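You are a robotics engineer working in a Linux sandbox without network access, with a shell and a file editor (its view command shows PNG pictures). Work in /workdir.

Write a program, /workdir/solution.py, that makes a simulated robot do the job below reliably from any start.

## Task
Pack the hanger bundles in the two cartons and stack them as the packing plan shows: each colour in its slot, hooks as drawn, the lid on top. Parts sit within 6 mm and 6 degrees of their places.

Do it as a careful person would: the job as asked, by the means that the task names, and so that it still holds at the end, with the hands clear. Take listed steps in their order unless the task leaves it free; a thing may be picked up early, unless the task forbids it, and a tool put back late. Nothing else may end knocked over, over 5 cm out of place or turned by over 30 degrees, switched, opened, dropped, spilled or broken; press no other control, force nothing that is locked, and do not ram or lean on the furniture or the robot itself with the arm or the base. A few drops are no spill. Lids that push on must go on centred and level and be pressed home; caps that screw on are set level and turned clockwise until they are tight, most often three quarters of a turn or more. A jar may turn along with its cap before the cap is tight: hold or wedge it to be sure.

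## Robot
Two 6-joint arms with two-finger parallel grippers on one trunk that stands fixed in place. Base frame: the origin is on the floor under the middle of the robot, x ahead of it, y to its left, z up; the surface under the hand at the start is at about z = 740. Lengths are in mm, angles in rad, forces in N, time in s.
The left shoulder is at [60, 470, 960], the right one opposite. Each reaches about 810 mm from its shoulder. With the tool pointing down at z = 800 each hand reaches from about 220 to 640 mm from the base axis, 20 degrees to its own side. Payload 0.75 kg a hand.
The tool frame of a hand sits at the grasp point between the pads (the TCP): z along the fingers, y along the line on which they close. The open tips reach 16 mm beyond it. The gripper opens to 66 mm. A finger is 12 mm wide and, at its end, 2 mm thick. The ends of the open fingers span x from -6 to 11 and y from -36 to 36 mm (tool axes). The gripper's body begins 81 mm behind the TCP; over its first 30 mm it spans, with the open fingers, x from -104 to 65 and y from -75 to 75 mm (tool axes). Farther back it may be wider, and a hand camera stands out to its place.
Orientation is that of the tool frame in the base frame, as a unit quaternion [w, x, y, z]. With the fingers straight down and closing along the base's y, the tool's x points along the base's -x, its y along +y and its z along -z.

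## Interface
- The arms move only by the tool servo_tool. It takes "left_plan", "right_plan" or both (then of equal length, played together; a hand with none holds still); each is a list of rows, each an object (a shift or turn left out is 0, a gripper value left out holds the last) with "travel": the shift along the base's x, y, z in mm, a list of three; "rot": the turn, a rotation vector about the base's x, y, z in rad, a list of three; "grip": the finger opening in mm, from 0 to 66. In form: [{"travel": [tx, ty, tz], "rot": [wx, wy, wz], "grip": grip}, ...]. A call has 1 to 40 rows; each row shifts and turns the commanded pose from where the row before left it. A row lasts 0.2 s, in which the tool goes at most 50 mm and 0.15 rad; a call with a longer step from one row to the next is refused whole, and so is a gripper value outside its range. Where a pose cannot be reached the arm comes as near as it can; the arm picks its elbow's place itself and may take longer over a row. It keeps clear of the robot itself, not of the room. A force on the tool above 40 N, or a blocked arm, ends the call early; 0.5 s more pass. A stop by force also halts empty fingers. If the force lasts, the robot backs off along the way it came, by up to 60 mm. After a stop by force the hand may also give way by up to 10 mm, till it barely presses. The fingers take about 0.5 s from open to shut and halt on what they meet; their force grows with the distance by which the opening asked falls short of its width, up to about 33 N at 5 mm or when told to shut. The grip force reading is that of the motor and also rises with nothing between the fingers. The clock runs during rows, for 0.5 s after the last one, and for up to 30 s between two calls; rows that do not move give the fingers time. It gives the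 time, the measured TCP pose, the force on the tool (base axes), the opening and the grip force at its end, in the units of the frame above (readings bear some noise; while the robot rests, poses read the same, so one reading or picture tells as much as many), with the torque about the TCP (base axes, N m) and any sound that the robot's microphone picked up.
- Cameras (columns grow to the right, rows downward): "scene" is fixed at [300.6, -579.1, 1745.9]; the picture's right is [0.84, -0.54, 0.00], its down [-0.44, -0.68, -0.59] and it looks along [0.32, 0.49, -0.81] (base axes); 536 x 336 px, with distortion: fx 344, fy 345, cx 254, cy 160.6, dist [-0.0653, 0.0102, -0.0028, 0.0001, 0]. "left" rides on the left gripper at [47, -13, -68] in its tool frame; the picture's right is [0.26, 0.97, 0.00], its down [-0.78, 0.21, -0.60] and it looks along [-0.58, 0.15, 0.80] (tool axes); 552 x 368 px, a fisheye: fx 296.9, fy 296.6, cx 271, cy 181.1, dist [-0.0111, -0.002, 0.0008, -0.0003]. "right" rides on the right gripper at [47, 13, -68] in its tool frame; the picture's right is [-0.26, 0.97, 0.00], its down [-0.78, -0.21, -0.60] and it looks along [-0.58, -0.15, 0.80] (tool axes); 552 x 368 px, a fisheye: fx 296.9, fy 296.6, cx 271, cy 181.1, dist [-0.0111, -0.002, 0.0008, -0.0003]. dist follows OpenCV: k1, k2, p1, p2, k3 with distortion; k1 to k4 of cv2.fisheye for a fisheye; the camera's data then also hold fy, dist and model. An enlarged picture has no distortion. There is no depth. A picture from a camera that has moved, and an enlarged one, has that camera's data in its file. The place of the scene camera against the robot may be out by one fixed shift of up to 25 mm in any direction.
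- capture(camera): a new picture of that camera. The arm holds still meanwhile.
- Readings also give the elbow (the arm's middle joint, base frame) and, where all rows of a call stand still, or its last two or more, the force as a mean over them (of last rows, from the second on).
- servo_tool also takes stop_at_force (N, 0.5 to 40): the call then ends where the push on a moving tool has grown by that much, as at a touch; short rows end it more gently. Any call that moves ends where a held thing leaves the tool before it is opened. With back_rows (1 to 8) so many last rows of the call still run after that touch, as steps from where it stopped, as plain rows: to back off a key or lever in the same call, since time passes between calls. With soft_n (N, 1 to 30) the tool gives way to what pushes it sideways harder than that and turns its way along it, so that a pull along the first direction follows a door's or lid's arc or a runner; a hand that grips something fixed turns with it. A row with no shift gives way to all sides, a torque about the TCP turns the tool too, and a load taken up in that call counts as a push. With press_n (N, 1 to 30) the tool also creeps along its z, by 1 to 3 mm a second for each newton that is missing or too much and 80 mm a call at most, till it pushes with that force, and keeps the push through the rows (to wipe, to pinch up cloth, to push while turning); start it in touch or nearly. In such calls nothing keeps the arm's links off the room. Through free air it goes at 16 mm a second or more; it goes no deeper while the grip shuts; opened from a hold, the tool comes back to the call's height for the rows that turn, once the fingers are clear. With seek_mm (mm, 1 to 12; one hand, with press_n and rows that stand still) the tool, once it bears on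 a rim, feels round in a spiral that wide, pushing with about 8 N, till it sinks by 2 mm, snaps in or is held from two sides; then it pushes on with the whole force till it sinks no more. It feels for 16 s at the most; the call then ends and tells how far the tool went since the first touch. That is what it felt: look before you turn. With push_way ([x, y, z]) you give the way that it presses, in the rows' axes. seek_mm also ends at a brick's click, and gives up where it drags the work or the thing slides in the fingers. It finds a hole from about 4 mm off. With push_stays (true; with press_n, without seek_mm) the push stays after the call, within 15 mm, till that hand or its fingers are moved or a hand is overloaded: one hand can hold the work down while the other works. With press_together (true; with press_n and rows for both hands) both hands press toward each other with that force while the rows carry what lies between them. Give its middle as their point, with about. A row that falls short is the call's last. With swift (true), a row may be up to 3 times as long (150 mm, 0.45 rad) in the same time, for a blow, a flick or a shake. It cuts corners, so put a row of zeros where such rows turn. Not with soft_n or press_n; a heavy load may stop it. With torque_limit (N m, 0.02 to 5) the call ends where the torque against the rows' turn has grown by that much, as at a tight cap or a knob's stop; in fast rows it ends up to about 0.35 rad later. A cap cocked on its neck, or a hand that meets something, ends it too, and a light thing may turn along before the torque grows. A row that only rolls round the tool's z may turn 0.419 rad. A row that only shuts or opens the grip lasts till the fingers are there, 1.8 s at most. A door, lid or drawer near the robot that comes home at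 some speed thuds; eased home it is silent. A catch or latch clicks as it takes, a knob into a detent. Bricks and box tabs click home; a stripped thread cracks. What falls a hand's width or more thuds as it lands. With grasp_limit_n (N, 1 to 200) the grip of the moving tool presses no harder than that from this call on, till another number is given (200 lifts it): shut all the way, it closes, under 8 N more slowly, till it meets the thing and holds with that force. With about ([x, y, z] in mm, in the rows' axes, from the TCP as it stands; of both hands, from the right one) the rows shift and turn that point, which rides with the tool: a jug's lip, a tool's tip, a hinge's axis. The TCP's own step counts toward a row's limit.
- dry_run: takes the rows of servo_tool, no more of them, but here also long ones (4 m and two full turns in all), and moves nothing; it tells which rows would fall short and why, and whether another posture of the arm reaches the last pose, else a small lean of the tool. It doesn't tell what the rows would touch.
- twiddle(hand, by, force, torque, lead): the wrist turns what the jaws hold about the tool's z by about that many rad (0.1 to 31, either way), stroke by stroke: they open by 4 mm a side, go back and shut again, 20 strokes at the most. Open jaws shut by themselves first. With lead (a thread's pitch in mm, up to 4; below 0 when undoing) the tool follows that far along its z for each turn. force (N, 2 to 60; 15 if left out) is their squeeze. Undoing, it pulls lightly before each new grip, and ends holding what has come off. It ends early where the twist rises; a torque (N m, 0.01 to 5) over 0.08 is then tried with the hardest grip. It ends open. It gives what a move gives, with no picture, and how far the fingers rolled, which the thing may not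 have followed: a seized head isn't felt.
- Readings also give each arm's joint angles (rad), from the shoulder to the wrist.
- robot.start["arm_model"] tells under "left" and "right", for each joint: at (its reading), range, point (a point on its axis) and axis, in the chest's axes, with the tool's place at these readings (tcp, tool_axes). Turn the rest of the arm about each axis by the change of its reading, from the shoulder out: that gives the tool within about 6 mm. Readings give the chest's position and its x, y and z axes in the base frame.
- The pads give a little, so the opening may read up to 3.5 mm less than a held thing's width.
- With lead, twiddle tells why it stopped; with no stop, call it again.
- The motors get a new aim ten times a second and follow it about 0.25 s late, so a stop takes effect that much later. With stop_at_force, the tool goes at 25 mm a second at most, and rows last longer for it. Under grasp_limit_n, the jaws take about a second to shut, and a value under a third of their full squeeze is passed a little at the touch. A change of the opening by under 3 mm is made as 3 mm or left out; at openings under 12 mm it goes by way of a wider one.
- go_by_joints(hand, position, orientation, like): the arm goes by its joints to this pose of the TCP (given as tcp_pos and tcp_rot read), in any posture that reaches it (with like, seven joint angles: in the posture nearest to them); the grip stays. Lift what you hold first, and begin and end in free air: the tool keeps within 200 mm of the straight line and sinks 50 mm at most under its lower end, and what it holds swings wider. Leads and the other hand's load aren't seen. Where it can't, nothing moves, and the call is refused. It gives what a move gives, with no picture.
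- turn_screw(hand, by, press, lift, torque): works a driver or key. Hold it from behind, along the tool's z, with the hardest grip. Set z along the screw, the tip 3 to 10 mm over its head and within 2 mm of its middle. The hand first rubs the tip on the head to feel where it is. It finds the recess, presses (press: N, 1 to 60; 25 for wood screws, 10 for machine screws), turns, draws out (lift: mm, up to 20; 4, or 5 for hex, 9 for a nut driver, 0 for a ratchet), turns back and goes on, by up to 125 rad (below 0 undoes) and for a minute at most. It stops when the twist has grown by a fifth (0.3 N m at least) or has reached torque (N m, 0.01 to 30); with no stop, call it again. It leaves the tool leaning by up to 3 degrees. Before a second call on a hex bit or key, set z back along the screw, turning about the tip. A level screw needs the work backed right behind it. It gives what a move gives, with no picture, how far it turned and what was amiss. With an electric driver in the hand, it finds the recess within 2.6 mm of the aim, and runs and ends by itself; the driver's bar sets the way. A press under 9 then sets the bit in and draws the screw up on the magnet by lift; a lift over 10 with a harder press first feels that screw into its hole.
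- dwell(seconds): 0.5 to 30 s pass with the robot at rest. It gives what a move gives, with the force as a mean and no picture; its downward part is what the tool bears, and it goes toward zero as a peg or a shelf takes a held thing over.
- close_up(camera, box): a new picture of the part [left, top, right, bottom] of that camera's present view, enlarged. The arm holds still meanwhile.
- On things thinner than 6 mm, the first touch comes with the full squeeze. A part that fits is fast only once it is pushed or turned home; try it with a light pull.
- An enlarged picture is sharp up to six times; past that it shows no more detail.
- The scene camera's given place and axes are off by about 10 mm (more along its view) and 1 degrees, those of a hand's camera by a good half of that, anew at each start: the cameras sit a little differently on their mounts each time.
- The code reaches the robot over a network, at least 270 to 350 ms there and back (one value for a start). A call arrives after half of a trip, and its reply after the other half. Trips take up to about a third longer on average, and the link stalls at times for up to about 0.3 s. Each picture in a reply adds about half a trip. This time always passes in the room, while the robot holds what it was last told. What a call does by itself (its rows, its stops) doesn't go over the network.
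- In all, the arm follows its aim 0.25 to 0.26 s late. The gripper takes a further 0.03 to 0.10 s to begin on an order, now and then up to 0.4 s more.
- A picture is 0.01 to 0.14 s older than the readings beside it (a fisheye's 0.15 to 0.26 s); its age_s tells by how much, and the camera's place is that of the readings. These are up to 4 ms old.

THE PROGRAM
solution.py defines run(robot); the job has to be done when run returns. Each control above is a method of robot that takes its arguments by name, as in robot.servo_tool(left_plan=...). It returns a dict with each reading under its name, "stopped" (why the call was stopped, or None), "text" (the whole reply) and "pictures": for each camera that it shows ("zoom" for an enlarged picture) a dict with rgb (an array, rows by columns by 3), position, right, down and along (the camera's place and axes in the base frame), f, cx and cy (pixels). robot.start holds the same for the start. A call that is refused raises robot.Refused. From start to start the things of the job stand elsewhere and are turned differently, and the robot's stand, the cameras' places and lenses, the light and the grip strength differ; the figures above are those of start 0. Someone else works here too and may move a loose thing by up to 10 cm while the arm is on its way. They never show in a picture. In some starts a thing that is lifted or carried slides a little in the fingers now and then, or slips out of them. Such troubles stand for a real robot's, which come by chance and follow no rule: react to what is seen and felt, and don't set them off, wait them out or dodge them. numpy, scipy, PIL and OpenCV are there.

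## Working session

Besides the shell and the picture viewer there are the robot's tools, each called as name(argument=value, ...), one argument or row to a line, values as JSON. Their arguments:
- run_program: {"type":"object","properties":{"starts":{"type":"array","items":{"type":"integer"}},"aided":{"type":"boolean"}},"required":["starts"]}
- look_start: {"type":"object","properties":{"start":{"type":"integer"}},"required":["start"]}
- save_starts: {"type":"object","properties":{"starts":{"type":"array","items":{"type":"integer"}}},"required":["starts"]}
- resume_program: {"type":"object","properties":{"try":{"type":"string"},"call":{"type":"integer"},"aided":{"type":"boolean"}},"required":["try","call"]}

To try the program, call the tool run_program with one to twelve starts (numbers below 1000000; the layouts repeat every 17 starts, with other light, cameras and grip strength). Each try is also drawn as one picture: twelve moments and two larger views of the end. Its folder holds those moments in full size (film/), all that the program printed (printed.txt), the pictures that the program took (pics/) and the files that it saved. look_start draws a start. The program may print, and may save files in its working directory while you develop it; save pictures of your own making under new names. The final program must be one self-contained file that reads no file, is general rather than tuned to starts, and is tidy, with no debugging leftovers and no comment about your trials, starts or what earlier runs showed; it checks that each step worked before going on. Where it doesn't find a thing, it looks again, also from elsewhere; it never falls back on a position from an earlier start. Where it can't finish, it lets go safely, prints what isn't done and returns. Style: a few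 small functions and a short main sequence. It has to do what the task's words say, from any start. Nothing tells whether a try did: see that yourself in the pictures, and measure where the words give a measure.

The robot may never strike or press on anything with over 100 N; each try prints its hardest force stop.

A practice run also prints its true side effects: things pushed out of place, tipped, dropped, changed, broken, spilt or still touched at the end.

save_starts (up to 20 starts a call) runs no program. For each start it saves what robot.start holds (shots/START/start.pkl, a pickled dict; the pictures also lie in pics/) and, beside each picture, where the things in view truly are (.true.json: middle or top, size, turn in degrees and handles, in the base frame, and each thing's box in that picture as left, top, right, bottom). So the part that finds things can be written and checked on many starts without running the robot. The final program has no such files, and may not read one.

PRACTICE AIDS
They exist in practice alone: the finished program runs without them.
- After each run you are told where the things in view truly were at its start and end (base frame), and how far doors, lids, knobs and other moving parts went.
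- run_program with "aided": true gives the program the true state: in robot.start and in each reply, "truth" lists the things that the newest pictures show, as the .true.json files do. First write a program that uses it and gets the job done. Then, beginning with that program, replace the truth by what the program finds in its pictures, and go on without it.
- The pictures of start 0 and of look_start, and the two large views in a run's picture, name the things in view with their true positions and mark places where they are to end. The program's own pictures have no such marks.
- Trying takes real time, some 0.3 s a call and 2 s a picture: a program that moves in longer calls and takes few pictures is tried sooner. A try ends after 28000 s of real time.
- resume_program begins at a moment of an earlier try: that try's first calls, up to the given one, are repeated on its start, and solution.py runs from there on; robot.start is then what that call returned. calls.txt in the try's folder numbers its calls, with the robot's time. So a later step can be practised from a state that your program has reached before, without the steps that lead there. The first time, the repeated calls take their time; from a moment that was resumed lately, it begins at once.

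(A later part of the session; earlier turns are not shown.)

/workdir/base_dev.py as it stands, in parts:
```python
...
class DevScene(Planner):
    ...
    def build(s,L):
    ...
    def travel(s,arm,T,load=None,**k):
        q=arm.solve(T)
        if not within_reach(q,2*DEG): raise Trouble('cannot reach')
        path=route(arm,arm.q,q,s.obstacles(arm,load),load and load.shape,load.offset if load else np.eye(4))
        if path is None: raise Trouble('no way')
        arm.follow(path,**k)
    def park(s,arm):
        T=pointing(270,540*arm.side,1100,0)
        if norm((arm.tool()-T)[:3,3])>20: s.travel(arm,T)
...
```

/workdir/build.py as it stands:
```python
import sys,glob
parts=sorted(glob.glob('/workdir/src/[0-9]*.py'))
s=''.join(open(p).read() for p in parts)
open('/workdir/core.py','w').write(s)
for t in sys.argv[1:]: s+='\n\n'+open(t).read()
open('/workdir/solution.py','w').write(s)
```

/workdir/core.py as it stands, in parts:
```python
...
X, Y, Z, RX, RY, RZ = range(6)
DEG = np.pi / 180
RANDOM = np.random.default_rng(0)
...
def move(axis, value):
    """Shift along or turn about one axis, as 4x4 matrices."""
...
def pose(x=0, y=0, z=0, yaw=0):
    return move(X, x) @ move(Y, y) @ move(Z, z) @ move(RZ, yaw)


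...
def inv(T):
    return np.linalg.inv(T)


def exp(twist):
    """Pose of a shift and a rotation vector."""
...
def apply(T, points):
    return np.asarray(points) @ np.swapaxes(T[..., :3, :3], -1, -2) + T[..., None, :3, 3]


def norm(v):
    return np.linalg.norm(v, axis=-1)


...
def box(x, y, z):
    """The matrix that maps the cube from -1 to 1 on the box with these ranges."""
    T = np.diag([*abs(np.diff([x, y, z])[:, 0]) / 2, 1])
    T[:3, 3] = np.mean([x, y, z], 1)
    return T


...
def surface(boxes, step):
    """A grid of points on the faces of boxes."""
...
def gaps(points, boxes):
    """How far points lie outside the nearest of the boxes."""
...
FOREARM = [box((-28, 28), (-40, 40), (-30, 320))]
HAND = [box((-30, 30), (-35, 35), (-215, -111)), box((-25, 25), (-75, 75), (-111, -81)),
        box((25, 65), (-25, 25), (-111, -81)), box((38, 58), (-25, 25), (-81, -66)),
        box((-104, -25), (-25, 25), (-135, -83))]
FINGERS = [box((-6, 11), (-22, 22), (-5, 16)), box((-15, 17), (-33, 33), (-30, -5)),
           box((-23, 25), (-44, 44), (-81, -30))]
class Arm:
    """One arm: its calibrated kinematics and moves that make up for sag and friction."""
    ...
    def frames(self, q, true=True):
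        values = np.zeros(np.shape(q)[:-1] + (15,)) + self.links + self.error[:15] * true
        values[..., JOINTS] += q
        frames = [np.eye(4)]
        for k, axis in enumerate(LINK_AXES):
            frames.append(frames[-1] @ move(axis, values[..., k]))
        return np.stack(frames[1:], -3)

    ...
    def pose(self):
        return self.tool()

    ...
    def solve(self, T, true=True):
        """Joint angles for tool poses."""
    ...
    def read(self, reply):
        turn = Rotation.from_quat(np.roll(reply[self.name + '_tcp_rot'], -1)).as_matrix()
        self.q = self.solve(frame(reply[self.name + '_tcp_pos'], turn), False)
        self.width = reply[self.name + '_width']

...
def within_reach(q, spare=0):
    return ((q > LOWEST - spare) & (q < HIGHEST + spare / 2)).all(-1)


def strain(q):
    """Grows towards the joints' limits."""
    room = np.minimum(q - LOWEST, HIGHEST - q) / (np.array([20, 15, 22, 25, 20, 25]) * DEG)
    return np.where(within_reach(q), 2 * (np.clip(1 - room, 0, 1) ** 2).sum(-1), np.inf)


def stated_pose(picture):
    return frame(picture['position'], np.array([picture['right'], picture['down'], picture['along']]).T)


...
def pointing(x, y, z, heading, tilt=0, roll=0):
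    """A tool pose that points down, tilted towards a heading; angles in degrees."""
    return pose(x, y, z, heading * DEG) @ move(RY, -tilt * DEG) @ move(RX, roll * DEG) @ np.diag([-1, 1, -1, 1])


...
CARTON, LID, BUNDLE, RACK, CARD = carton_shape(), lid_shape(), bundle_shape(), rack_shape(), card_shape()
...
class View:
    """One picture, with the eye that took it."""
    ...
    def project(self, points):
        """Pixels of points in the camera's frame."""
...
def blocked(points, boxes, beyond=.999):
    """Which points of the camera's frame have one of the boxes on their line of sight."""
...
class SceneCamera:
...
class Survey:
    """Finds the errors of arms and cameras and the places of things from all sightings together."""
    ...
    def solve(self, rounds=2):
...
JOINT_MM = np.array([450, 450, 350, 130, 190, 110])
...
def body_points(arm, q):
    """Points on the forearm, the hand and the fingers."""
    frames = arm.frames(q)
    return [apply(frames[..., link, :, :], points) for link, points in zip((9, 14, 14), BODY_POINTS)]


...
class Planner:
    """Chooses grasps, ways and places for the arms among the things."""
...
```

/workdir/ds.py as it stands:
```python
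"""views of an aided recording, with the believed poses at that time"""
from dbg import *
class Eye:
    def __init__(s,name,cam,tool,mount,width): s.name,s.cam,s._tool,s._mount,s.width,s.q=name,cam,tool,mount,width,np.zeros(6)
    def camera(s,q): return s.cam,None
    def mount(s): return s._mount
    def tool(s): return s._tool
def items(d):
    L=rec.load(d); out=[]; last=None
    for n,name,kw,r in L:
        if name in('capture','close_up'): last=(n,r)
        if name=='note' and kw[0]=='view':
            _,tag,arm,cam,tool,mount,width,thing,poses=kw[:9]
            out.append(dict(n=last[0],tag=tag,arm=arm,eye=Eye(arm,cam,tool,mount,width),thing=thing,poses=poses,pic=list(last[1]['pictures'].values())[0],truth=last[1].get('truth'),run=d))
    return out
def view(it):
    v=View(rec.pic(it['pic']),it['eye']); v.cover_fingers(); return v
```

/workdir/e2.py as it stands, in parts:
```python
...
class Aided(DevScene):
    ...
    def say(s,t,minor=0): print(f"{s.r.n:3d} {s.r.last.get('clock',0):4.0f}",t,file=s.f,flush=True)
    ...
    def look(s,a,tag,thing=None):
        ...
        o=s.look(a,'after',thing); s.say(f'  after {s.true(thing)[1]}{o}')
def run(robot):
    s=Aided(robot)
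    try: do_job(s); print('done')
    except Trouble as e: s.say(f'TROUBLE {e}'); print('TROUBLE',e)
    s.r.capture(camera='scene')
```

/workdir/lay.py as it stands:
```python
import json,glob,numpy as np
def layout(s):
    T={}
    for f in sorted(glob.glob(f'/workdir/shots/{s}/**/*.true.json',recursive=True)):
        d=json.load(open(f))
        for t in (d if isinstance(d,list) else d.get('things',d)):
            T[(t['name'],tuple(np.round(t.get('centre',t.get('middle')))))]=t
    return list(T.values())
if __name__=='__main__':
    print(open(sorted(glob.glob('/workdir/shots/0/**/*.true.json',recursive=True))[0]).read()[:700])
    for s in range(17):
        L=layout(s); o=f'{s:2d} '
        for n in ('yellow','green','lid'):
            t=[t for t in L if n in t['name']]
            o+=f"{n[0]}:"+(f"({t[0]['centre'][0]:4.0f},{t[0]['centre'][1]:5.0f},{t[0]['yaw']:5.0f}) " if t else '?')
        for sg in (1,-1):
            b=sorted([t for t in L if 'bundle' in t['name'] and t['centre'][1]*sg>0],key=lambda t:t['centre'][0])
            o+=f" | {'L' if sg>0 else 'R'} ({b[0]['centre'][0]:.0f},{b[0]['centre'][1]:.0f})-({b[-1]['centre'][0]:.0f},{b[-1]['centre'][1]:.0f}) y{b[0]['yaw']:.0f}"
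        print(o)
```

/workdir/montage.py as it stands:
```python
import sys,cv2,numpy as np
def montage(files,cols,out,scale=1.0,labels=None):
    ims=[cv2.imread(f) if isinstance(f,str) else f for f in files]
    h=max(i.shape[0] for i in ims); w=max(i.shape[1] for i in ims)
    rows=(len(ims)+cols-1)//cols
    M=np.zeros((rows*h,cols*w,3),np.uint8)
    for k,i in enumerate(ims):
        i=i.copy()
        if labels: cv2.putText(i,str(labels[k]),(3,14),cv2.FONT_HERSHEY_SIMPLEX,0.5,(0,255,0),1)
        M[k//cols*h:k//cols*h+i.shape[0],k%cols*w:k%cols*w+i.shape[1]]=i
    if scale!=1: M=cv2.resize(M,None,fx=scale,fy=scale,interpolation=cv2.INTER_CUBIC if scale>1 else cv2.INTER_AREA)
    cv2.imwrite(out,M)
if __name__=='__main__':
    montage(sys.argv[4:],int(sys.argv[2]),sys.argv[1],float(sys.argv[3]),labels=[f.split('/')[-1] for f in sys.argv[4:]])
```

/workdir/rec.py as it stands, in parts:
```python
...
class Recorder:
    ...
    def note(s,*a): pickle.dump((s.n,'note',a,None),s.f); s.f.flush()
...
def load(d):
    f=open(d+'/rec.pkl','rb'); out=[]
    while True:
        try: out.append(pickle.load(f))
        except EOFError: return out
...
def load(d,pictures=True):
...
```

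View /workdir/v/m.png

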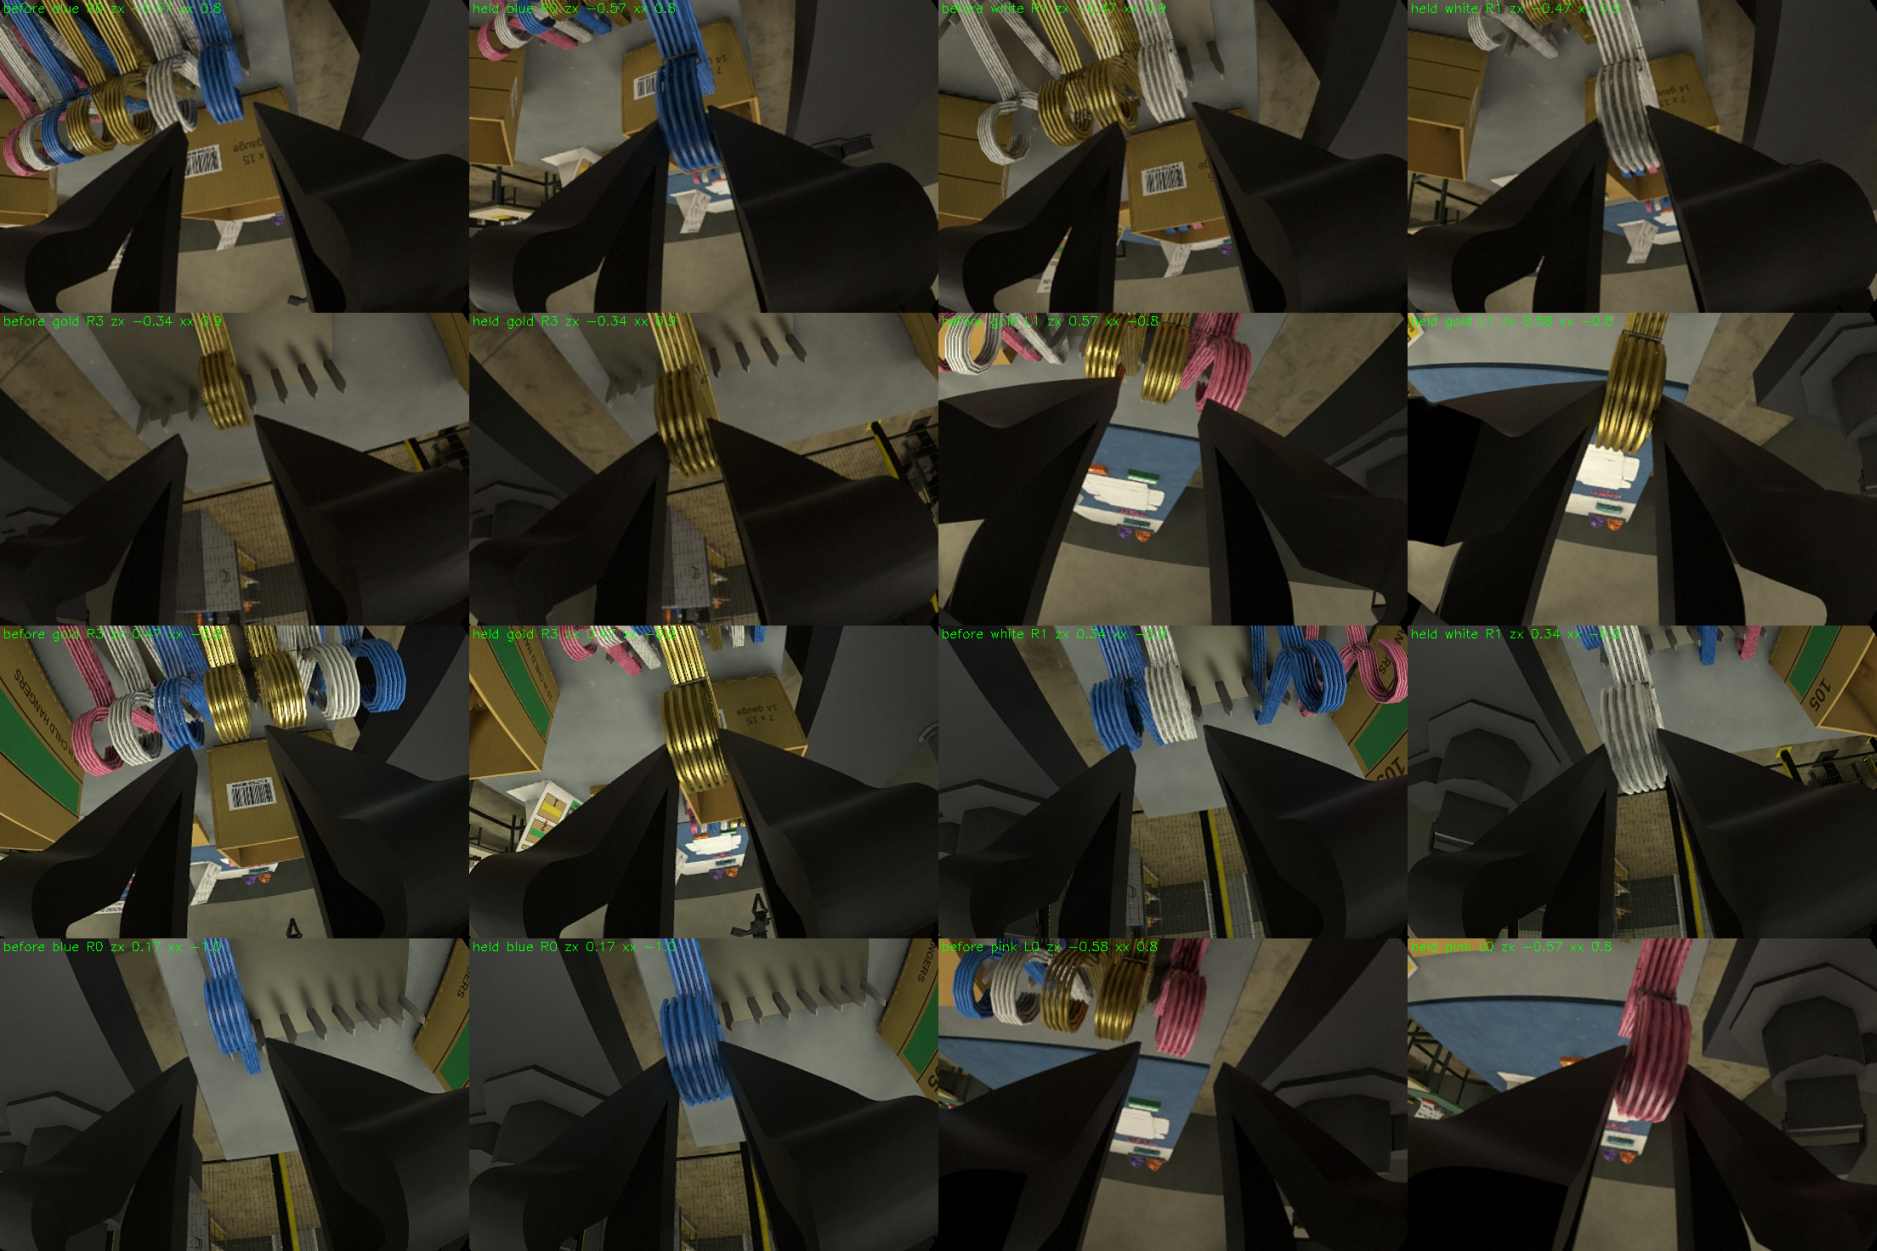

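```bash
cd /workdir && export OMP_NUM_THREADS=1 && python3 lay.py | tail -17; python3 -c "
import pickle,numpy as np
np.set_printoptions(precision=2,suppress=True,linewidth=190)
for k in range(17):
    s=pickle.load(open(f'shots/{k}/start.pkl','rb')); c=s['pictures']['scene']; print(k,np.round(c['position']),np.array(c['along']),c['f'],c['rgb'].shape[:2],np.round(s['left_tcp_pos']),np.round(s['right_tcp_pos']),s['chest position'])
from montage import montage
montage([f'runs/011_start{k}/pics/005_scene.png' for k in (14,3,4,12)],2,'v/m.png',1.3)
"
```

```text
 0 y:( 590,   69,  -27) g:( 795, -288,   55) l:( 690,  390,  -90)  | L (358,423)-(530,392) y-100 | R (370,-247)-(543,-234) y-86
 1 y:( 410,  -49,    1) g:( 675, -346,   66) l:( 646,  253,  -95)  | L (306,238)-(479,223) y-95 | R (294,-349)-(468,-352) y-91
 2 y:( 460,   22,  168) g:( 752, -280,  154) l:( 589,  387,  -91)  | L (253,388)-(426,414) y-82 | R (293,-293)-(467,-294) y-90
 3 y:( 456,   11, -171) g:( 616, -340, -103) l:( 604,  307,  -96)  | L (261,337)-(432,306) y-100 | R (262,-326)-(436,-310) y-85
 4 y:( 584,  103,   -2) g:( 753, -178,  -77) l:( 703,  407,  -82)  | L (359,374)-(533,361) y-94 | R (373,-258)-(545,-238) y-83
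 5 y:( 484,  -94,  -21) g:( 687, -405,  172) l:( 586,  222,  -87)  | L (269,203)-(443,205) y-89 | R (311,-381)-(485,-379) y-89
 6 y:( 537,  116,  -14) g:( 755, -236,  -59) l:( 705,  433,  -91)  | L (370,422)-(543,400) y-97 | R (351,-189)-(524,-208) y-96
 7 y:( 660, -105,   11) g:( 688, -475, -145) l:( 597,  217,  -91)  | L (262,148)-(434,177) y-80 | R (258,-269)-(431,-286) y-96
 8 y:( 412,  -53,  -73) g:( 756, -164,  -84) l:( 599,  335,  -79)  | L (249,308)-(422,288) y-96 | R (305,-380)-(477,-404) y-98
 9 y:( 572,  -22, -165) g:( 705, -400,  -81) l:( 694,  310,  -91)  | L (361,281)-(534,264) y-96 | R (364,-296)-(538,-303) y-92
10 y:( 601,  156, -177) g:( 650, -288, -113) l:( 574,  460,  -89)  | L (259,418)-(433,416) y-91 | R (281,-169)-(453,-193) y-98
11 y:( 497,   29,  169) g:( 777, -282,  -97) l:( 632,  383,  -90)  | L (312,350)-(486,359) y-87 | R (289,-347)-(463,-345) y-89
12 y:( 566,  101,   80) g:( 668, -238,  -60) l:( 606,  447,  -84)  | L (270,397)-(443,416) y-84 | R (288,-225)-(461,-250) y-98
13 y:( 583,  -12, -174) g:( 780, -329,   30) l:( 641,  287,  -90)  | L (324,301)-(498,295) y-92 | R (353,-341)-(526,-323) y-84
14 y:( 517,   49,   -5) g:( 706, -291,  129) l:( 648,  386,  -88)  | L (317,414)-(489,394) y-97 | R (312,-295)-(486,-308) y-94
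15 y:( 424,  -28,  -36) g:( 626, -378,  -92) l:( 597,  305,  -91)  | L (264,285)-(435,315) y-80 | R (249,-337)-(423,-336) y-90
16 y:( 517,   75,    5) g:( 775, -243,  -88) l:( 640,  412,  -88)  | L (295,471)-(468,465) y-92 | R (333,-242)-(507,-237) y-88
0 [ 301. -579. 1746.] [ 0.32  0.49 -0.81] 344.0 (336, 536) [ 361.  320. 1111.] [349. -56. 989.] [0.1, 0.2, 960.0]
1 [-246.  860. 2294.] [ 0.41 -0.48 -0.78] 442.4 (336, 536) [ 334.  119. 1026.] [ 326. -139. 1043.] [0.1, -0.2, 959.8]
2 [ 147. -536. 1731.] [ 0.36  0.45 -0.82] 317.1 (336, 536) [ 386.  236. 1014.] [351. -44. 989.] [0.1, -0.1, 960.1]
3 [ -12. -918. 1846.] [ 0.37  0.6  -0.71] 442.4 (336, 536) [ 324.  144. 1059.] [ 335. -114. 1045.] [0.1, -0.1, 960.1]
4 [  92. -655. 2010.] [ 0.36  0.48 -0.8 ] 425.4 (336, 536) [ 373.  313. 1021.] [ 352.  -40. 1020.] [0.1, 0.0, 959.9]
5 [-548.  970. 1905.] [ 0.58 -0.57 -0.59] 442.4 (336, 536) [ 344.   82. 1021.] [ 393. -213.  991.] [0.1, 0.1, 960.2]
6 [ 399. 1251. 1680.] [ 0.16 -0.77 -0.62] 442.4 (336, 536) [ 343.  241. 1095.] [ 350.  -54. 1012.] [0.2, 0.1, 960.1]
7 [  12.  508. 1758.] [ 0.47 -0.46 -0.75] 415.7 (336, 536) [332. 121. 991.] [ 383. -169.  990.] [0.1, -0.0, 960.0]
8 [-190. -908. 1750.] [ 0.47  0.61 -0.63] 442.4 (336, 536) [337. 108. 990.] [ 274.  -94. 1058.] [-0.1, -0.1, 960.0]
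9 [ 314.  625. 1777.] [ 0.24 -0.51 -0.83] 352.1 (336, 536) [ 320.  154. 1068.] [ 342.  -95. 1028.] [-0.1, -0.1, 959.9]
10 [-194. -859. 1779.] [ 0.52  0.6  -0.61] 442.4 (336, 536) [ 307.  327. 1020.] [354.  -4. 988.] [0.1, -0.1, 960.0]
11 [-682. 1436. 2281.] [ 0.49 -0.62 -0.61] 442.4 (336, 536) [ 413.  270. 1012.] [343. -86. 990.] [0.1, -0.0, 960.1]
12 [ -141. -1022.  2200.] [ 0.38  0.57 -0.73] 442.4 (336, 536) [ 347.  323. 1096.] [352. -38. 990.] [0.0, 0.1, 959.9]
13 [ 160.  760. 1994.] [ 0.26 -0.52 -0.81] 423.3 (336, 536) [ 317.  157. 1039.] [ 262. -124. 1091.] [0.0, 0.1, 959.8]
14 [ -72. -895. 1800.] [ 0.45  0.6  -0.66] 442.4 (336, 536) [ 415.  316. 1019.] [343. -85. 990.] [0.0, 0.1, 960.1]
15 [ -449. -1207.  1961.] [ 0.52  0.61 -0.59] 442.4 (336, 536) [ 371.  195. 1029.] [ 338. -106.  990.] [0.1, -0.1, 960.0]
16 [ -114. -1062.  2135.] [ 0.38  0.6  -0.7 ] 442.4 (336, 536) [ 374.  330. 1087.] [ 289.  -27. 1058.] [0.2, 0.2, 960.0]
```

View /workdir/v/m.png

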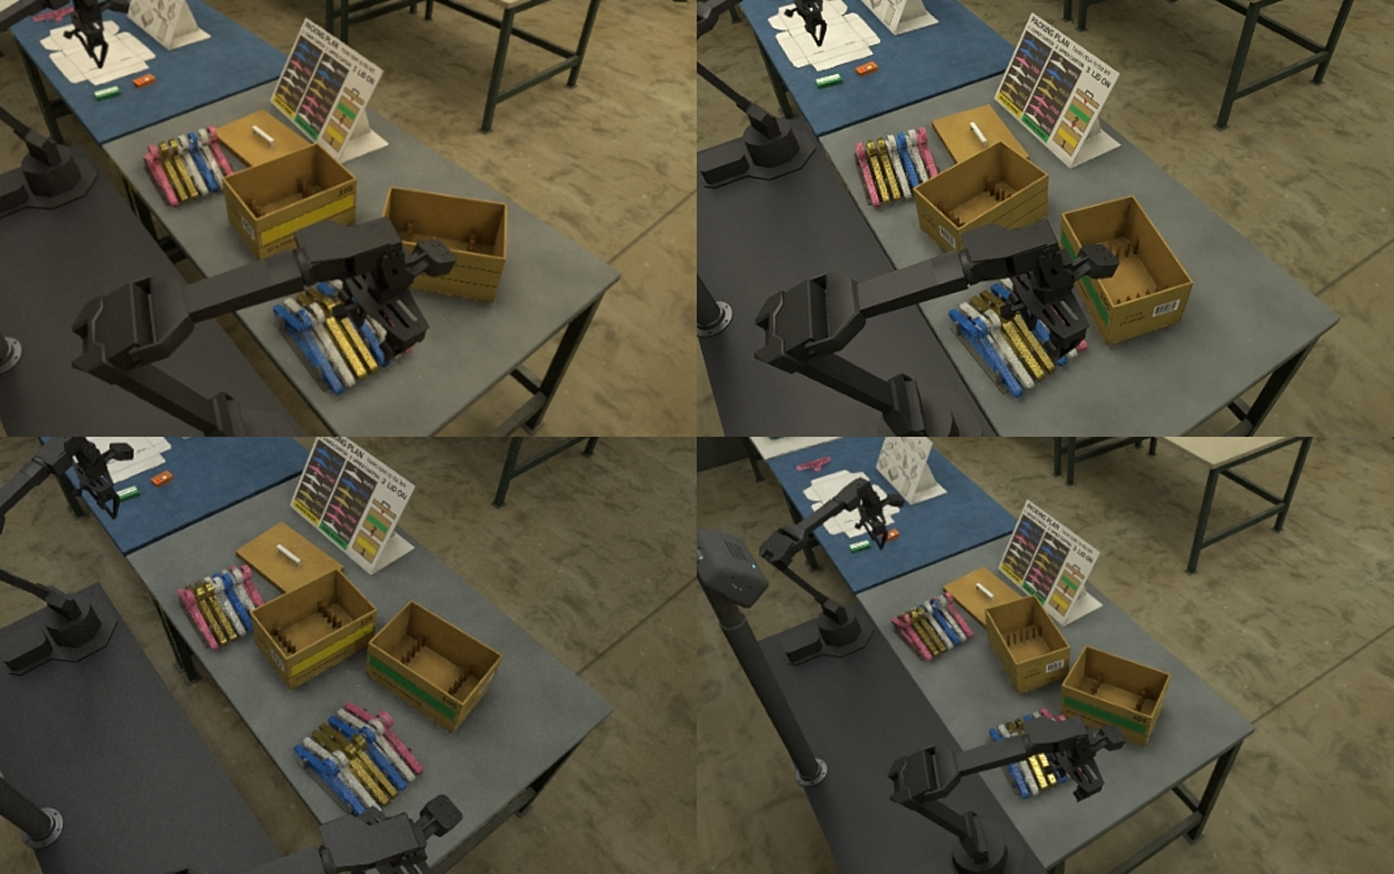

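```bash
cd /workdir && export OMP_NUM_THREADS=1
cat > t15.py <<'E'
from dbg import *
exec(open('base_dev.py').read())
from lay import layout
UP=[box((-35,75),(-45,45),(-30,330))]
res={}
for k in range(17):
    class R: start=pickle.load(open(f'shots/{k}/start.pkl','rb'))
    s=DevScene([Arm(R,h) for h in('left','right')]); s.build(layout(k)); C=stated_pose(R.start['pictures']['scene']); a=s.arms[int(C[1,3]<0)]
    for r in (160,220,300):
     for ang in (-90,-60,20,60,90,110):
      for z,tilt in ((1100,0),(950,0),(1100,50)):
        T=pointing(60+r*np.cos(ang*DEG),a.side*(470+r*np.sin(ang*DEG)),z,a.side*ang,tilt); q=a.solve(T)
        if not within_reach(q): continue
        F=a.frames(q); B=np.vstack([F[6]@UP,F[9]@FOREARM,F[14]@(HAND+FINGERS)])
        res.setdefault((r,ang,z,tilt),[]).append(max(blocked(apply(inv(C)@t.pose(),surface(t.shape.hull,50)),inv(C)@B).mean() for t in s.things[:6]))
for k,v in sorted(res.items(),key=lambda kv:np.mean(kv[1]))[:14]: print(k,np.round(np.array(v)*100).astype(int))
E
python3 build.py; python3 t15.py
```

```text
(160, 90, 1100, 50) [ 0  0  0  0  0 96  0  0 24  0 45 35  0  0  1 50  0]
(220, -90, 950, 0) [ 0  1  0  0  0 76  0  0 33  0 63 35  0  0  0 55  0]
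(160, -60, 1100, 50) [ 0 21  0  0  0 65  0 14 35  0 46 32  9  0  0 42  0]
(300, 110, 950, 0) [ 0  9  0  0  0 82  0  0 37  0 51 38  0  0  0 48  0]
(160, -60, 950, 0) [ 0 18  0  0  0 92  0 22 27  0 45 22 11  0  3 28  1]
(160, 110, 1100, 50) [ 0  9  0  0  0 97  0 23 28  0 41 28  0  0  0 46  0]
(160, -90, 1100, 50) [ 0  2  0  0  0 78  0  1 27  0 49 47  0  0  0 68  0]
(220, -90, 1100, 50) [ 0  2  0  0  0 68  0  0 33  0 46 57  0  0  0 76  0]
(160, 90, 950, 0) [  0   1   0   0   0 100   0   0  37   0  41  41   0   0   0  63   0]
(160, 110, 950, 0) [ 0 13  0  0  0 88  0 24 34  0 41 33  0  0  0 51  0]
(160, -90, 950, 0) [ 0  0  0  0  0 86  0  0 46  0 46 40  0  0  0 67  0]
(220, 110, 1100, 50) [ 0  9  0  3  0 97  0 25 31  0 43 32  0  0  0 51  0]
(220, 110, 950, 0) [ 0 15  0  0  0 87  0 16 38  0 45 38  0  0  0 55  0]
(220, -60, 1100, 50) [ 0 21  0  5  0 64  0 34 42  0 43 35  8  0  2 42  2]
```

```bash
cd /workdir && export OMP_NUM_THREADS=1 && cat > e3.py <<'E'
exec(open('/workdir/e2.py').read().split('def run(')[0])
def viewpoint(s,arm,target,near,far,seen):
    n=3000
    polar=np.arccos(RANDOM.uniform(.45,1,n))
    cameras=(pose(*target,RANDOM.uniform(-np.pi,np.pi,n))@move(RY,polar)@move(Z,RANDOM.uniform(near,far,n))@move(RX,np.pi)@move(RZ,RANDOM.uniform(-np.pi,np.pi,n))@move(RX,-10*DEG))
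    tools=cameras@inv(arm.mount()); q=arm.solve(tools)
    ways=(cameras[:,:3,3]-target)/norm(cameras[:,:3,3]-target)[:,None]
    costs=strain(q)+norm((q-arm.q)*JOINT_MM)/500+sum(1.5*np.exp(-(norm(ways-w)/.5)**2) for w in seen)
    obstacles=s.obstacles(arm)
    for i in np.argsort(costs)[:60]:
        if costs[i]<9 and gaps(np.vstack(body_points(arm,q[i])),obstacles).min()>50:
            seen.append(ways[i]); return tools[i]
class Data(Aided):
    def __init__(s,robot):
        s.r=Recorder(robot); Planner.__init__(s,[Arm(s.r,h) for h in ('left','right')]); s.cam=SceneCamera(robot.start['pictures']['scene']); s.S=Survey(s.arms+[s.cam]); s.f=open('log.txt','w')
        s.build(s.r.capture(camera='scene')['truth']); s.marks=[s.yellow,s.green,s.lid]
        for a in s.arms: s.park(a)
        s.cam.width=0; s.cam.tool=s.cam.mount=lambda:np.eye(4)
        s.shot(surface([box((230,930),(-600,600),(740,900))],2000),'area')
        for t in s.things[:6]: s.shot(apply(t.pose(),surface(t.shape.hull,2000)*[1.1,1.1,1]+[0,0,0]) if t.shape is not RACK else apply(t.pose(),surface([box((-145,145),(-120,120),(0,130))],2000)),'zoom',t)
        seen={t:[] for t in s.things}
        for a,L in zip(s.arms,([s.yellow,s.lid,s.racks[0],s.card,s.racks[0],s.yellow,s.racks[0],s.lid],[s.yellow,s.green,s.racks[1],s.green,s.racks[1],s.yellow,s.racks[1]])):
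            for t in L:
                P=apply(t.pose(),[{CARTON:(0,0,100),LID:(0,0,25),RACK:(0,0,70),CARD:(0,60,130)}[t.shape]])[0]
                T=viewpoint(s,a,P,*((230,330) if t.shape is RACK else (330,480)),seen[t])
                if T is None: s.say('no viewpoint '+t.name); continue
                try: s.travel(a,T,rest=1)
                except Trouble as e: s.say(f'{t.name} {e}'); continue
                s.say(t.name+s.look(a,'survey',t))
            s.park(a)
    def shot(s,P,tag,thing=None):
        c=s.r.start['pictures']['scene']; v=View(c,s.cam); u=v.project(apply(inv(v.pose()),P)); lo,hi=np.clip([u.min(0),u.max(0)],0,[535,335])
        v=View(s.r.close_up(camera='scene',box=[*map(float,lo),*map(float,hi)])['pictures']['zoom'],s.cam)
        s.r.note('view',tag,'scene',stated_pose(v.picture),None,None,0,thing and thing.name,{t.name+(str(s.racks.index(t)) if t in s.racks else ''):t.pose() for t in s.things})
def run(robot): Data(robot)
E
python3 build.py e3.py; ls runs/011_start14/pics/*zoom*.json | head -1 | xargs cat; cat runs/011_start14/pics/000_scene.json
```

```text
{"position": [-72.1, -895.3, 1799.8], "right": [0.7973, -0.6036, 0.0], "down": [-0.3994, -0.5275, -0.7498], "along": [0.4526, 0.5978, -0.6617], "f": 1719.1, "cx": 484.1, "cy": 201.0, "age_s": 0.033}{"position": [-72.1, -895.3, 1799.8], "right": [0.7973, -0.6036, 0.0], "down": [-0.3994, -0.5275, -0.7498], "along": [0.4526, 0.5978, -0.6617], "f": 442.4, "cx": 254.0, "cy": 160.6, "fy": 443.6, "dist": [-0.0653, 0.0102, -0.0028, 0.0001, 0], "model": "radial", "age_s": 0.045}
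```

run_program(
  starts=[17,18,19,20],
  aided=true,
)

```text
start 17: the program ran to its end; ended at 77 s after 42 calls; force stops 0; side effects: none; picture: runs/012_start17/film.png
truly, at the start (base frame, mm): yellow banded carton middle [590.0, 69.0, 816.0], turned -27.0 degrees; green banded carton middle [795.0, -288.0, 816.0], turned 55.0 degrees; carton lid middle [690.0, 390.0, 765.0], turned -90.0 degrees; gold hanger bundle middle [427.0, -243.0, 808.0], turned -86.0 degrees; gold hanger bundle middle [415.0, 412.0, 808.0], turned -100.0 degrees; white hanger bundle middle [514.0, -236.0, 808.0], turned -86.0 degrees; white hanger bundle middle [501.0, 397.0, 808.0], turned 80.0 degrees; pink hanger bundle middle [358.0, 423.0, 808.0], turned -100.0 degrees; blue hanger bundle middle [370.0, -247.0, 808.0], turned -86.0 degrees; blue hanger bundle middle [485.0, -239.0, 808.0], turned -86.0 degrees; white hanger bundle middle [444.0, 407.0, 808.0], turned -100.0 degrees; pink hanger bundle middle [543.0, -234.0, 808.0], turned -86.0 degrees; pink hanger bundle middle [530.0, 392.0, 808.0], turned -100.0 degrees; gold hanger bundle middle [387.0, 417.0, 808.0], turned 80.0 degrees; gold hanger bundle middle [456.0, -241.0, 808.0], turned 94.0 degrees; blue hanger bundle middle [472.0, 402.0, 808.0], turned -100.0 degrees
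truly, at the end (base frame, mm): yellow banded carton middle [590.0, 69.0, 816.0], turned -27.0 degrees; green banded carton middle [795.0, -288.0, 816.0], turned 55.0 degrees; carton lid middle [690.0, 390.0, 765.0], turned -90.0 degrees; gold hanger bundle middle [427.0, -243.0, 808.0], turned -86.0 degrees; gold hanger bundle middle [415.0, 412.0, 808.0], turned -100.0 degrees; white hanger bundle middle [514.0, -236.0, 808.0], turned -86.0 degrees; white hanger bundle middle [501.0, 397.0, 808.0], turned 80.0 degrees; pink hanger bundle middle [358.0, 423.0, 808.0], turned -100.0 degrees; blue hanger bundle middle [370.0, -247.0, 808.0], turned -86.0 degrees; blue hanger bundle middle [485.0, -239.0, 808.0], turned -86.0 degrees; white hanger bundle middle [444.0, 407.0, 808.0], turned -100.0 degrees; pink hanger bundle middle [543.0, -234.0, 808.0], turned -86.0 degrees; pink hanger bundle middle [530.0, 392.0, 808.0], turned -100.0 degrees; gold hanger bundle middle [387.0, 417.0, 808.0], turned 80.0 degrees; gold hanger bundle middle [456.0, -241.0, 808.0], turned 94.0 degrees; blue hanger bundle middle [472.0, 402.0, 808.0], turned -100.0 degrees

start 18: the program ran to its end; ended at 75 s after 42 calls; force stops 0; side effects: none; picture: runs/012_start18/film.png
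truly, at the start (base frame, mm): yellow banded carton middle [410.0, -49.0, 816.0], turned 1.0 degrees; green banded carton middle [675.0, -346.0, 816.0], turned 66.0 degrees; carton lid middle [646.0, 253.0, 765.0], turned -95.0 degrees; gold hanger bundle middle [352.0, -350.0, 808.0], turned -91.0 degrees; gold hanger bundle middle [364.0, 233.0, 808.0], turned -95.0 degrees; white hanger bundle middle [439.0, -352.0, 808.0], turned -91.0 degrees; white hanger bundle middle [450.0, 225.0, 808.0], turned 85.0 degrees; pink hanger bundle middle [306.0, 238.0, 808.0], turned -95.0 degrees; blue hanger bundle middle [294.0, -349.0, 808.0], turned -91.0 degrees; blue hanger bundle middle [410.0, -351.0, 808.0], turned -91.0 degrees; white hanger bundle middle [393.0, 230.0, 808.0], turned -95.0 degrees; pink hanger bundle middle [468.0, -352.0, 808.0], turned -91.0 degrees; pink hanger bundle middle [479.0, 223.0, 808.0], turned -95.0 degrees; gold hanger bundle middle [335.0, 235.0, 808.0], turned 85.0 degrees; gold hanger bundle middle [381.0, -350.0, 808.0], turned 89.0 degrees; blue hanger bundle middle [422.0, 228.0, 808.0], turned -95.0 degrees
truly, at the end (base frame, mm): yellow banded carton middle [410.0, -49.0, 816.0], turned 1.0 degrees; green banded carton middle [675.0, -346.0, 816.0], turned 66.0 degrees; carton lid middle [646.0, 253.0, 765.0], turned -95.0 degrees; gold hanger bundle middle [352.0, -350.0, 808.0], turned -91.0 degrees; gold hanger bundle middle [364.0, 233.0, 808.0], turned -95.0 degrees; white hanger bundle middle [439.0, -352.0, 808.0], turned -91.0 degrees; white hanger bundle middle [450.0, 225.0, 808.0], turned 85.0 degrees; pink hanger bundle middle [306.0, 238.0, 808.0], turned -95.0 degrees; blue hanger bundle middle [294.0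, -349.0, 808.0], turned -91.0 degrees; blue hanger bundle middle [410.0, -351.0, 808.0], turned -91.0 degrees; white hanger bundle middle [393.0, 230.0, 808.0], turned -95.0 degrees; pink hanger bundle middle [468.0, -352.0, 808.0], turned -91.0 degrees; pink hanger bundle middle [479.0, 223.0, 808.0], turned -95.0 degrees; gold hanger bundle middle [335.0, 235.0, 808.0], turned 85.0 degrees; gold hanger bundle middle [381.0, -350.0, 808.0], turned 89.0 degrees; blue hanger bundle middle [422.0, 228.0, 808.0], turned -95.0 degrees

start 19: the program ran to its end; ended at 79 s after 42 calls; force stops 0; side effects: none; picture: runs/012_start19/film.png
truly, at the start (base frame, mm): yellow banded carton middle [460.0, 22.0, 816.0], turned 168.0 degrees; green banded carton middle [752.0, -280.0, 816.0], turned 154.0 degrees; carton lid middle [589.0, 387.0, 765.0], turned -91.0 degrees; gold hanger bundle middle [351.0, -293.0, 808.0], turned -90.0 degrees; gold hanger bundle middle [311.0, 397.0, 808.0], turned -82.0 degrees; white hanger bundle middle [438.0, -294.0, 808.0], turned -90.0 degrees; white hanger bundle middle [397.0, 410.0, 808.0], turned 98.0 degrees; pink hanger bundle middle [253.0, 388.0, 808.0], turned -82.0 degrees; blue hanger bundle middle [293.0, -293.0, 808.0], turned -90.0 degrees; blue hanger bundle middle [409.0, -294.0, 808.0], turned -90.0 degrees; white hanger bundle middle [340.0, 401.0, 808.0], turned -82.0 degrees; pink hanger bundle middle [467.0, -294.0, 808.0], turned -90.0 degrees; pink hanger bundle middle [426.0, 414.0, 808.0], turned -82.0 degrees; gold hanger bundle middle [282.0, 393.0, 808.0], turned 98.0 degrees; gold hanger bundle middle [380.0, -293.0, 808.0], turned 90.0 degrees; blue hanger bundle middle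 [368.0, 405.0, 808.0], turned -82.0 degrees
truly, at the end (base frame, mm): yellow banded carton middle [460.0, 22.0, 816.0], turned 168.0 degrees; green banded carton middle [752.0, -280.0, 816.0], turned 154.0 degrees; carton lid middle [589.0, 387.0, 765.0], turned -91.0 degrees; gold hanger bundle middle [351.0, -293.0, 808.0], turned -90.0 degrees; gold hanger bundle middle [311.0, 397.0, 808.0], turned -82.0 degrees; white hanger bundle middle [438.0, -294.0, 808.0], turned -90.0 degrees; white hanger bundle middle [397.0, 410.0, 808.0], turned 98.0 degrees; pink hanger bundle middle [253.0, 388.0, 808.0], turned -82.0 degrees; blue hanger bundle middle [293.0, -293.0, 808.0], turned -90.0 degrees; blue hanger bundle middle [409.0, -294.0, 808.0], turned -90.0 degrees; white hanger bundle middle [340.0, 401.0, 808.0], turned -82.0 degrees; pink hanger bundle middle [467.0, -294.0, 808.0], turned -90.0 degrees; pink hanger bundle middle [426.0, 414.0, 808.0], turned -82.0 degrees; gold hanger bundle middle [282.0, 393.0, 808.0], turned 98.0 degrees; gold hanger bundle middle [380.0, -293.0, 808.0], turned 90.0 degrees; blue hanger bundle middle [368.0, 405.0, 808.0], turned -82.0 degrees

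start 20: the program ran to its end; ended at 77 s after 42 calls; force stops 0; side effects: none; picture: runs/012_start20/film.png
truly, at the start (base frame, mm): yellow banded carton middle [456.0, 11.0, 816.0], turned -171.0 degrees; green banded carton middle [616.0, -340.0, 816.0], turned -103.0 degrees; carton lid middle [604.0, 307.0, 765.0], turned -96.0 degrees; gold hanger bundle middle [320.0, -321.0, 808.0], turned -85.0 degrees; gold hanger bundle middle [318.0, 327.0, 808.0], turned -100.0 degrees; white hanger bundle middle [407.0, -313.0, 808.0], turned -85.0 degrees; white hanger bundle middle [404.0, 311.0, 808.0], turned 80.0 degrees; pink hanger bundle middle [261.0, 337.0, 808.0], turned -100.0 degrees; blue hanger bundle middle [262.0, -326.0, 808.0], turned -85.0 degrees; blue hanger bundle middle [378.0, -316.0, 808.0], turned -85.0 degrees; white hanger bundle middle [347.0, 321.0, 808.0], turned -100.0 degrees; pink hanger bundle middle [436.0, -310.0, 808.0], turned -85.0 degrees; pink hanger bundle middle [432.0, 306.0, 808.0], turned -100.0 degrees; gold hanger bundle middle [290.0, 332.0, 808.0], turned 80.0 degrees; gold hanger bundle middle [349.0, -318.0, 808.0], turned 95.0 degrees; blue hanger bundle middle [375.0, 316.0, 808.0], turned -100.0 degrees
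truly, at the end (base frame, mm): yellow banded carton middle [456.0, 11.0, 816.0], turned -171.0 degrees; green banded carton middle [616.0, -340.0, 816.0], turned -103.0 degrees; carton lid middle [604.0, 307.0, 765.0], turned -96.0 degrees; gold hanger bundle middle [320.0, -321.0, 808.0], turned -85.0 degrees; gold hanger bundle middle [318.0, 327.0, 808.0], turned -100.0 degrees; white hanger bundle middle [407.0, -313.0, 808.0], turned -85.0 degrees; white hanger bundle middle [404.0, 311.0, 808.0], turned 80.0 degrees; pink hanger bundle middle [261.0, 337.0, 808.0], turned -100.0 degrees; blue hanger bundle middle [262.0, -326.0, 808.0], turned -85.0 degrees; blue hanger bundle middle [378.0, -316.0, 808.0], turned -85.0 degrees; white hanger bundle middle [347.0, 321.0, 808.0], turned -100.0 degrees; pink hanger bundle middle [436.0, -310.0, 808.0], turned -85.0 degrees; pink hanger bundle middle [432.0, 306.0, 808.0], turned -100.0 degrees; gold hanger bundle middle [290.0, 332.0, 808.0], turned 80.0 degrees; gold hanger bundle middle [349.0, -318.0, 808.0], turned 95.0 degrees; blue hanger bundle middle [375.0, 316.0, 808.0], turned -100.0 degrees
```

```bash
cd /workdir && export OMP_NUM_THREADS=1 && cat runs/012_start18/log.txt | cut -c1-100; python3 -c "
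from ds import *
I=items('runs/012_start18')
print([(it['pic']['f'],cv2.imread(it['pic']['file']).shape) for it in I[:7]])
montage([it['pic']['file'] for it in I][:20],4,'v/m.png',0.85,[str(i)+' '+str(it['thing']) for i,it in enumerate(I)])
"
```

```text
 12    0 yellow y:0.95/356 g:0.73/243 l:1.00/61
 14    0 lid g:0.65/34 l:1.00/124
 16    0 rack y:0.93/106 g:0.44/16 l:1.00/112
 18    0 card l:1.00/113
 20    0 rack y:0.95/106 l:1.00/23
 22    0 yellow y:0.95/381 g:0.94/62 l:1.00/23
 24    0 rack l:1.00/55
 26    0 lid y:1.00/17 l:1.00/142
 29    0 yellow y:0.90/371 g:0.96/94 l:1.00/32
 31    0 green g:0.97/380
 33    0 rack y:0.86/128 g:0.92/265
 35    0 green y:0.92/22 g:0.98/290
 37    0 rack y:0.60/133
 39    0 yellow y:0.85/315 l:0.96/24
 41    0 rack y:0.94/75 g:0.89/31
[(836.7, (332, 536, 3)), (2400.2, (332, 536, 3)), (3018.7, (332, 536, 3)), (3013.3, (332, 536, 3)), (1454.0, (332, 536, 3)), (2100.2, (332, 536, 3)), (2704.6, (332, 536, 3))]
```

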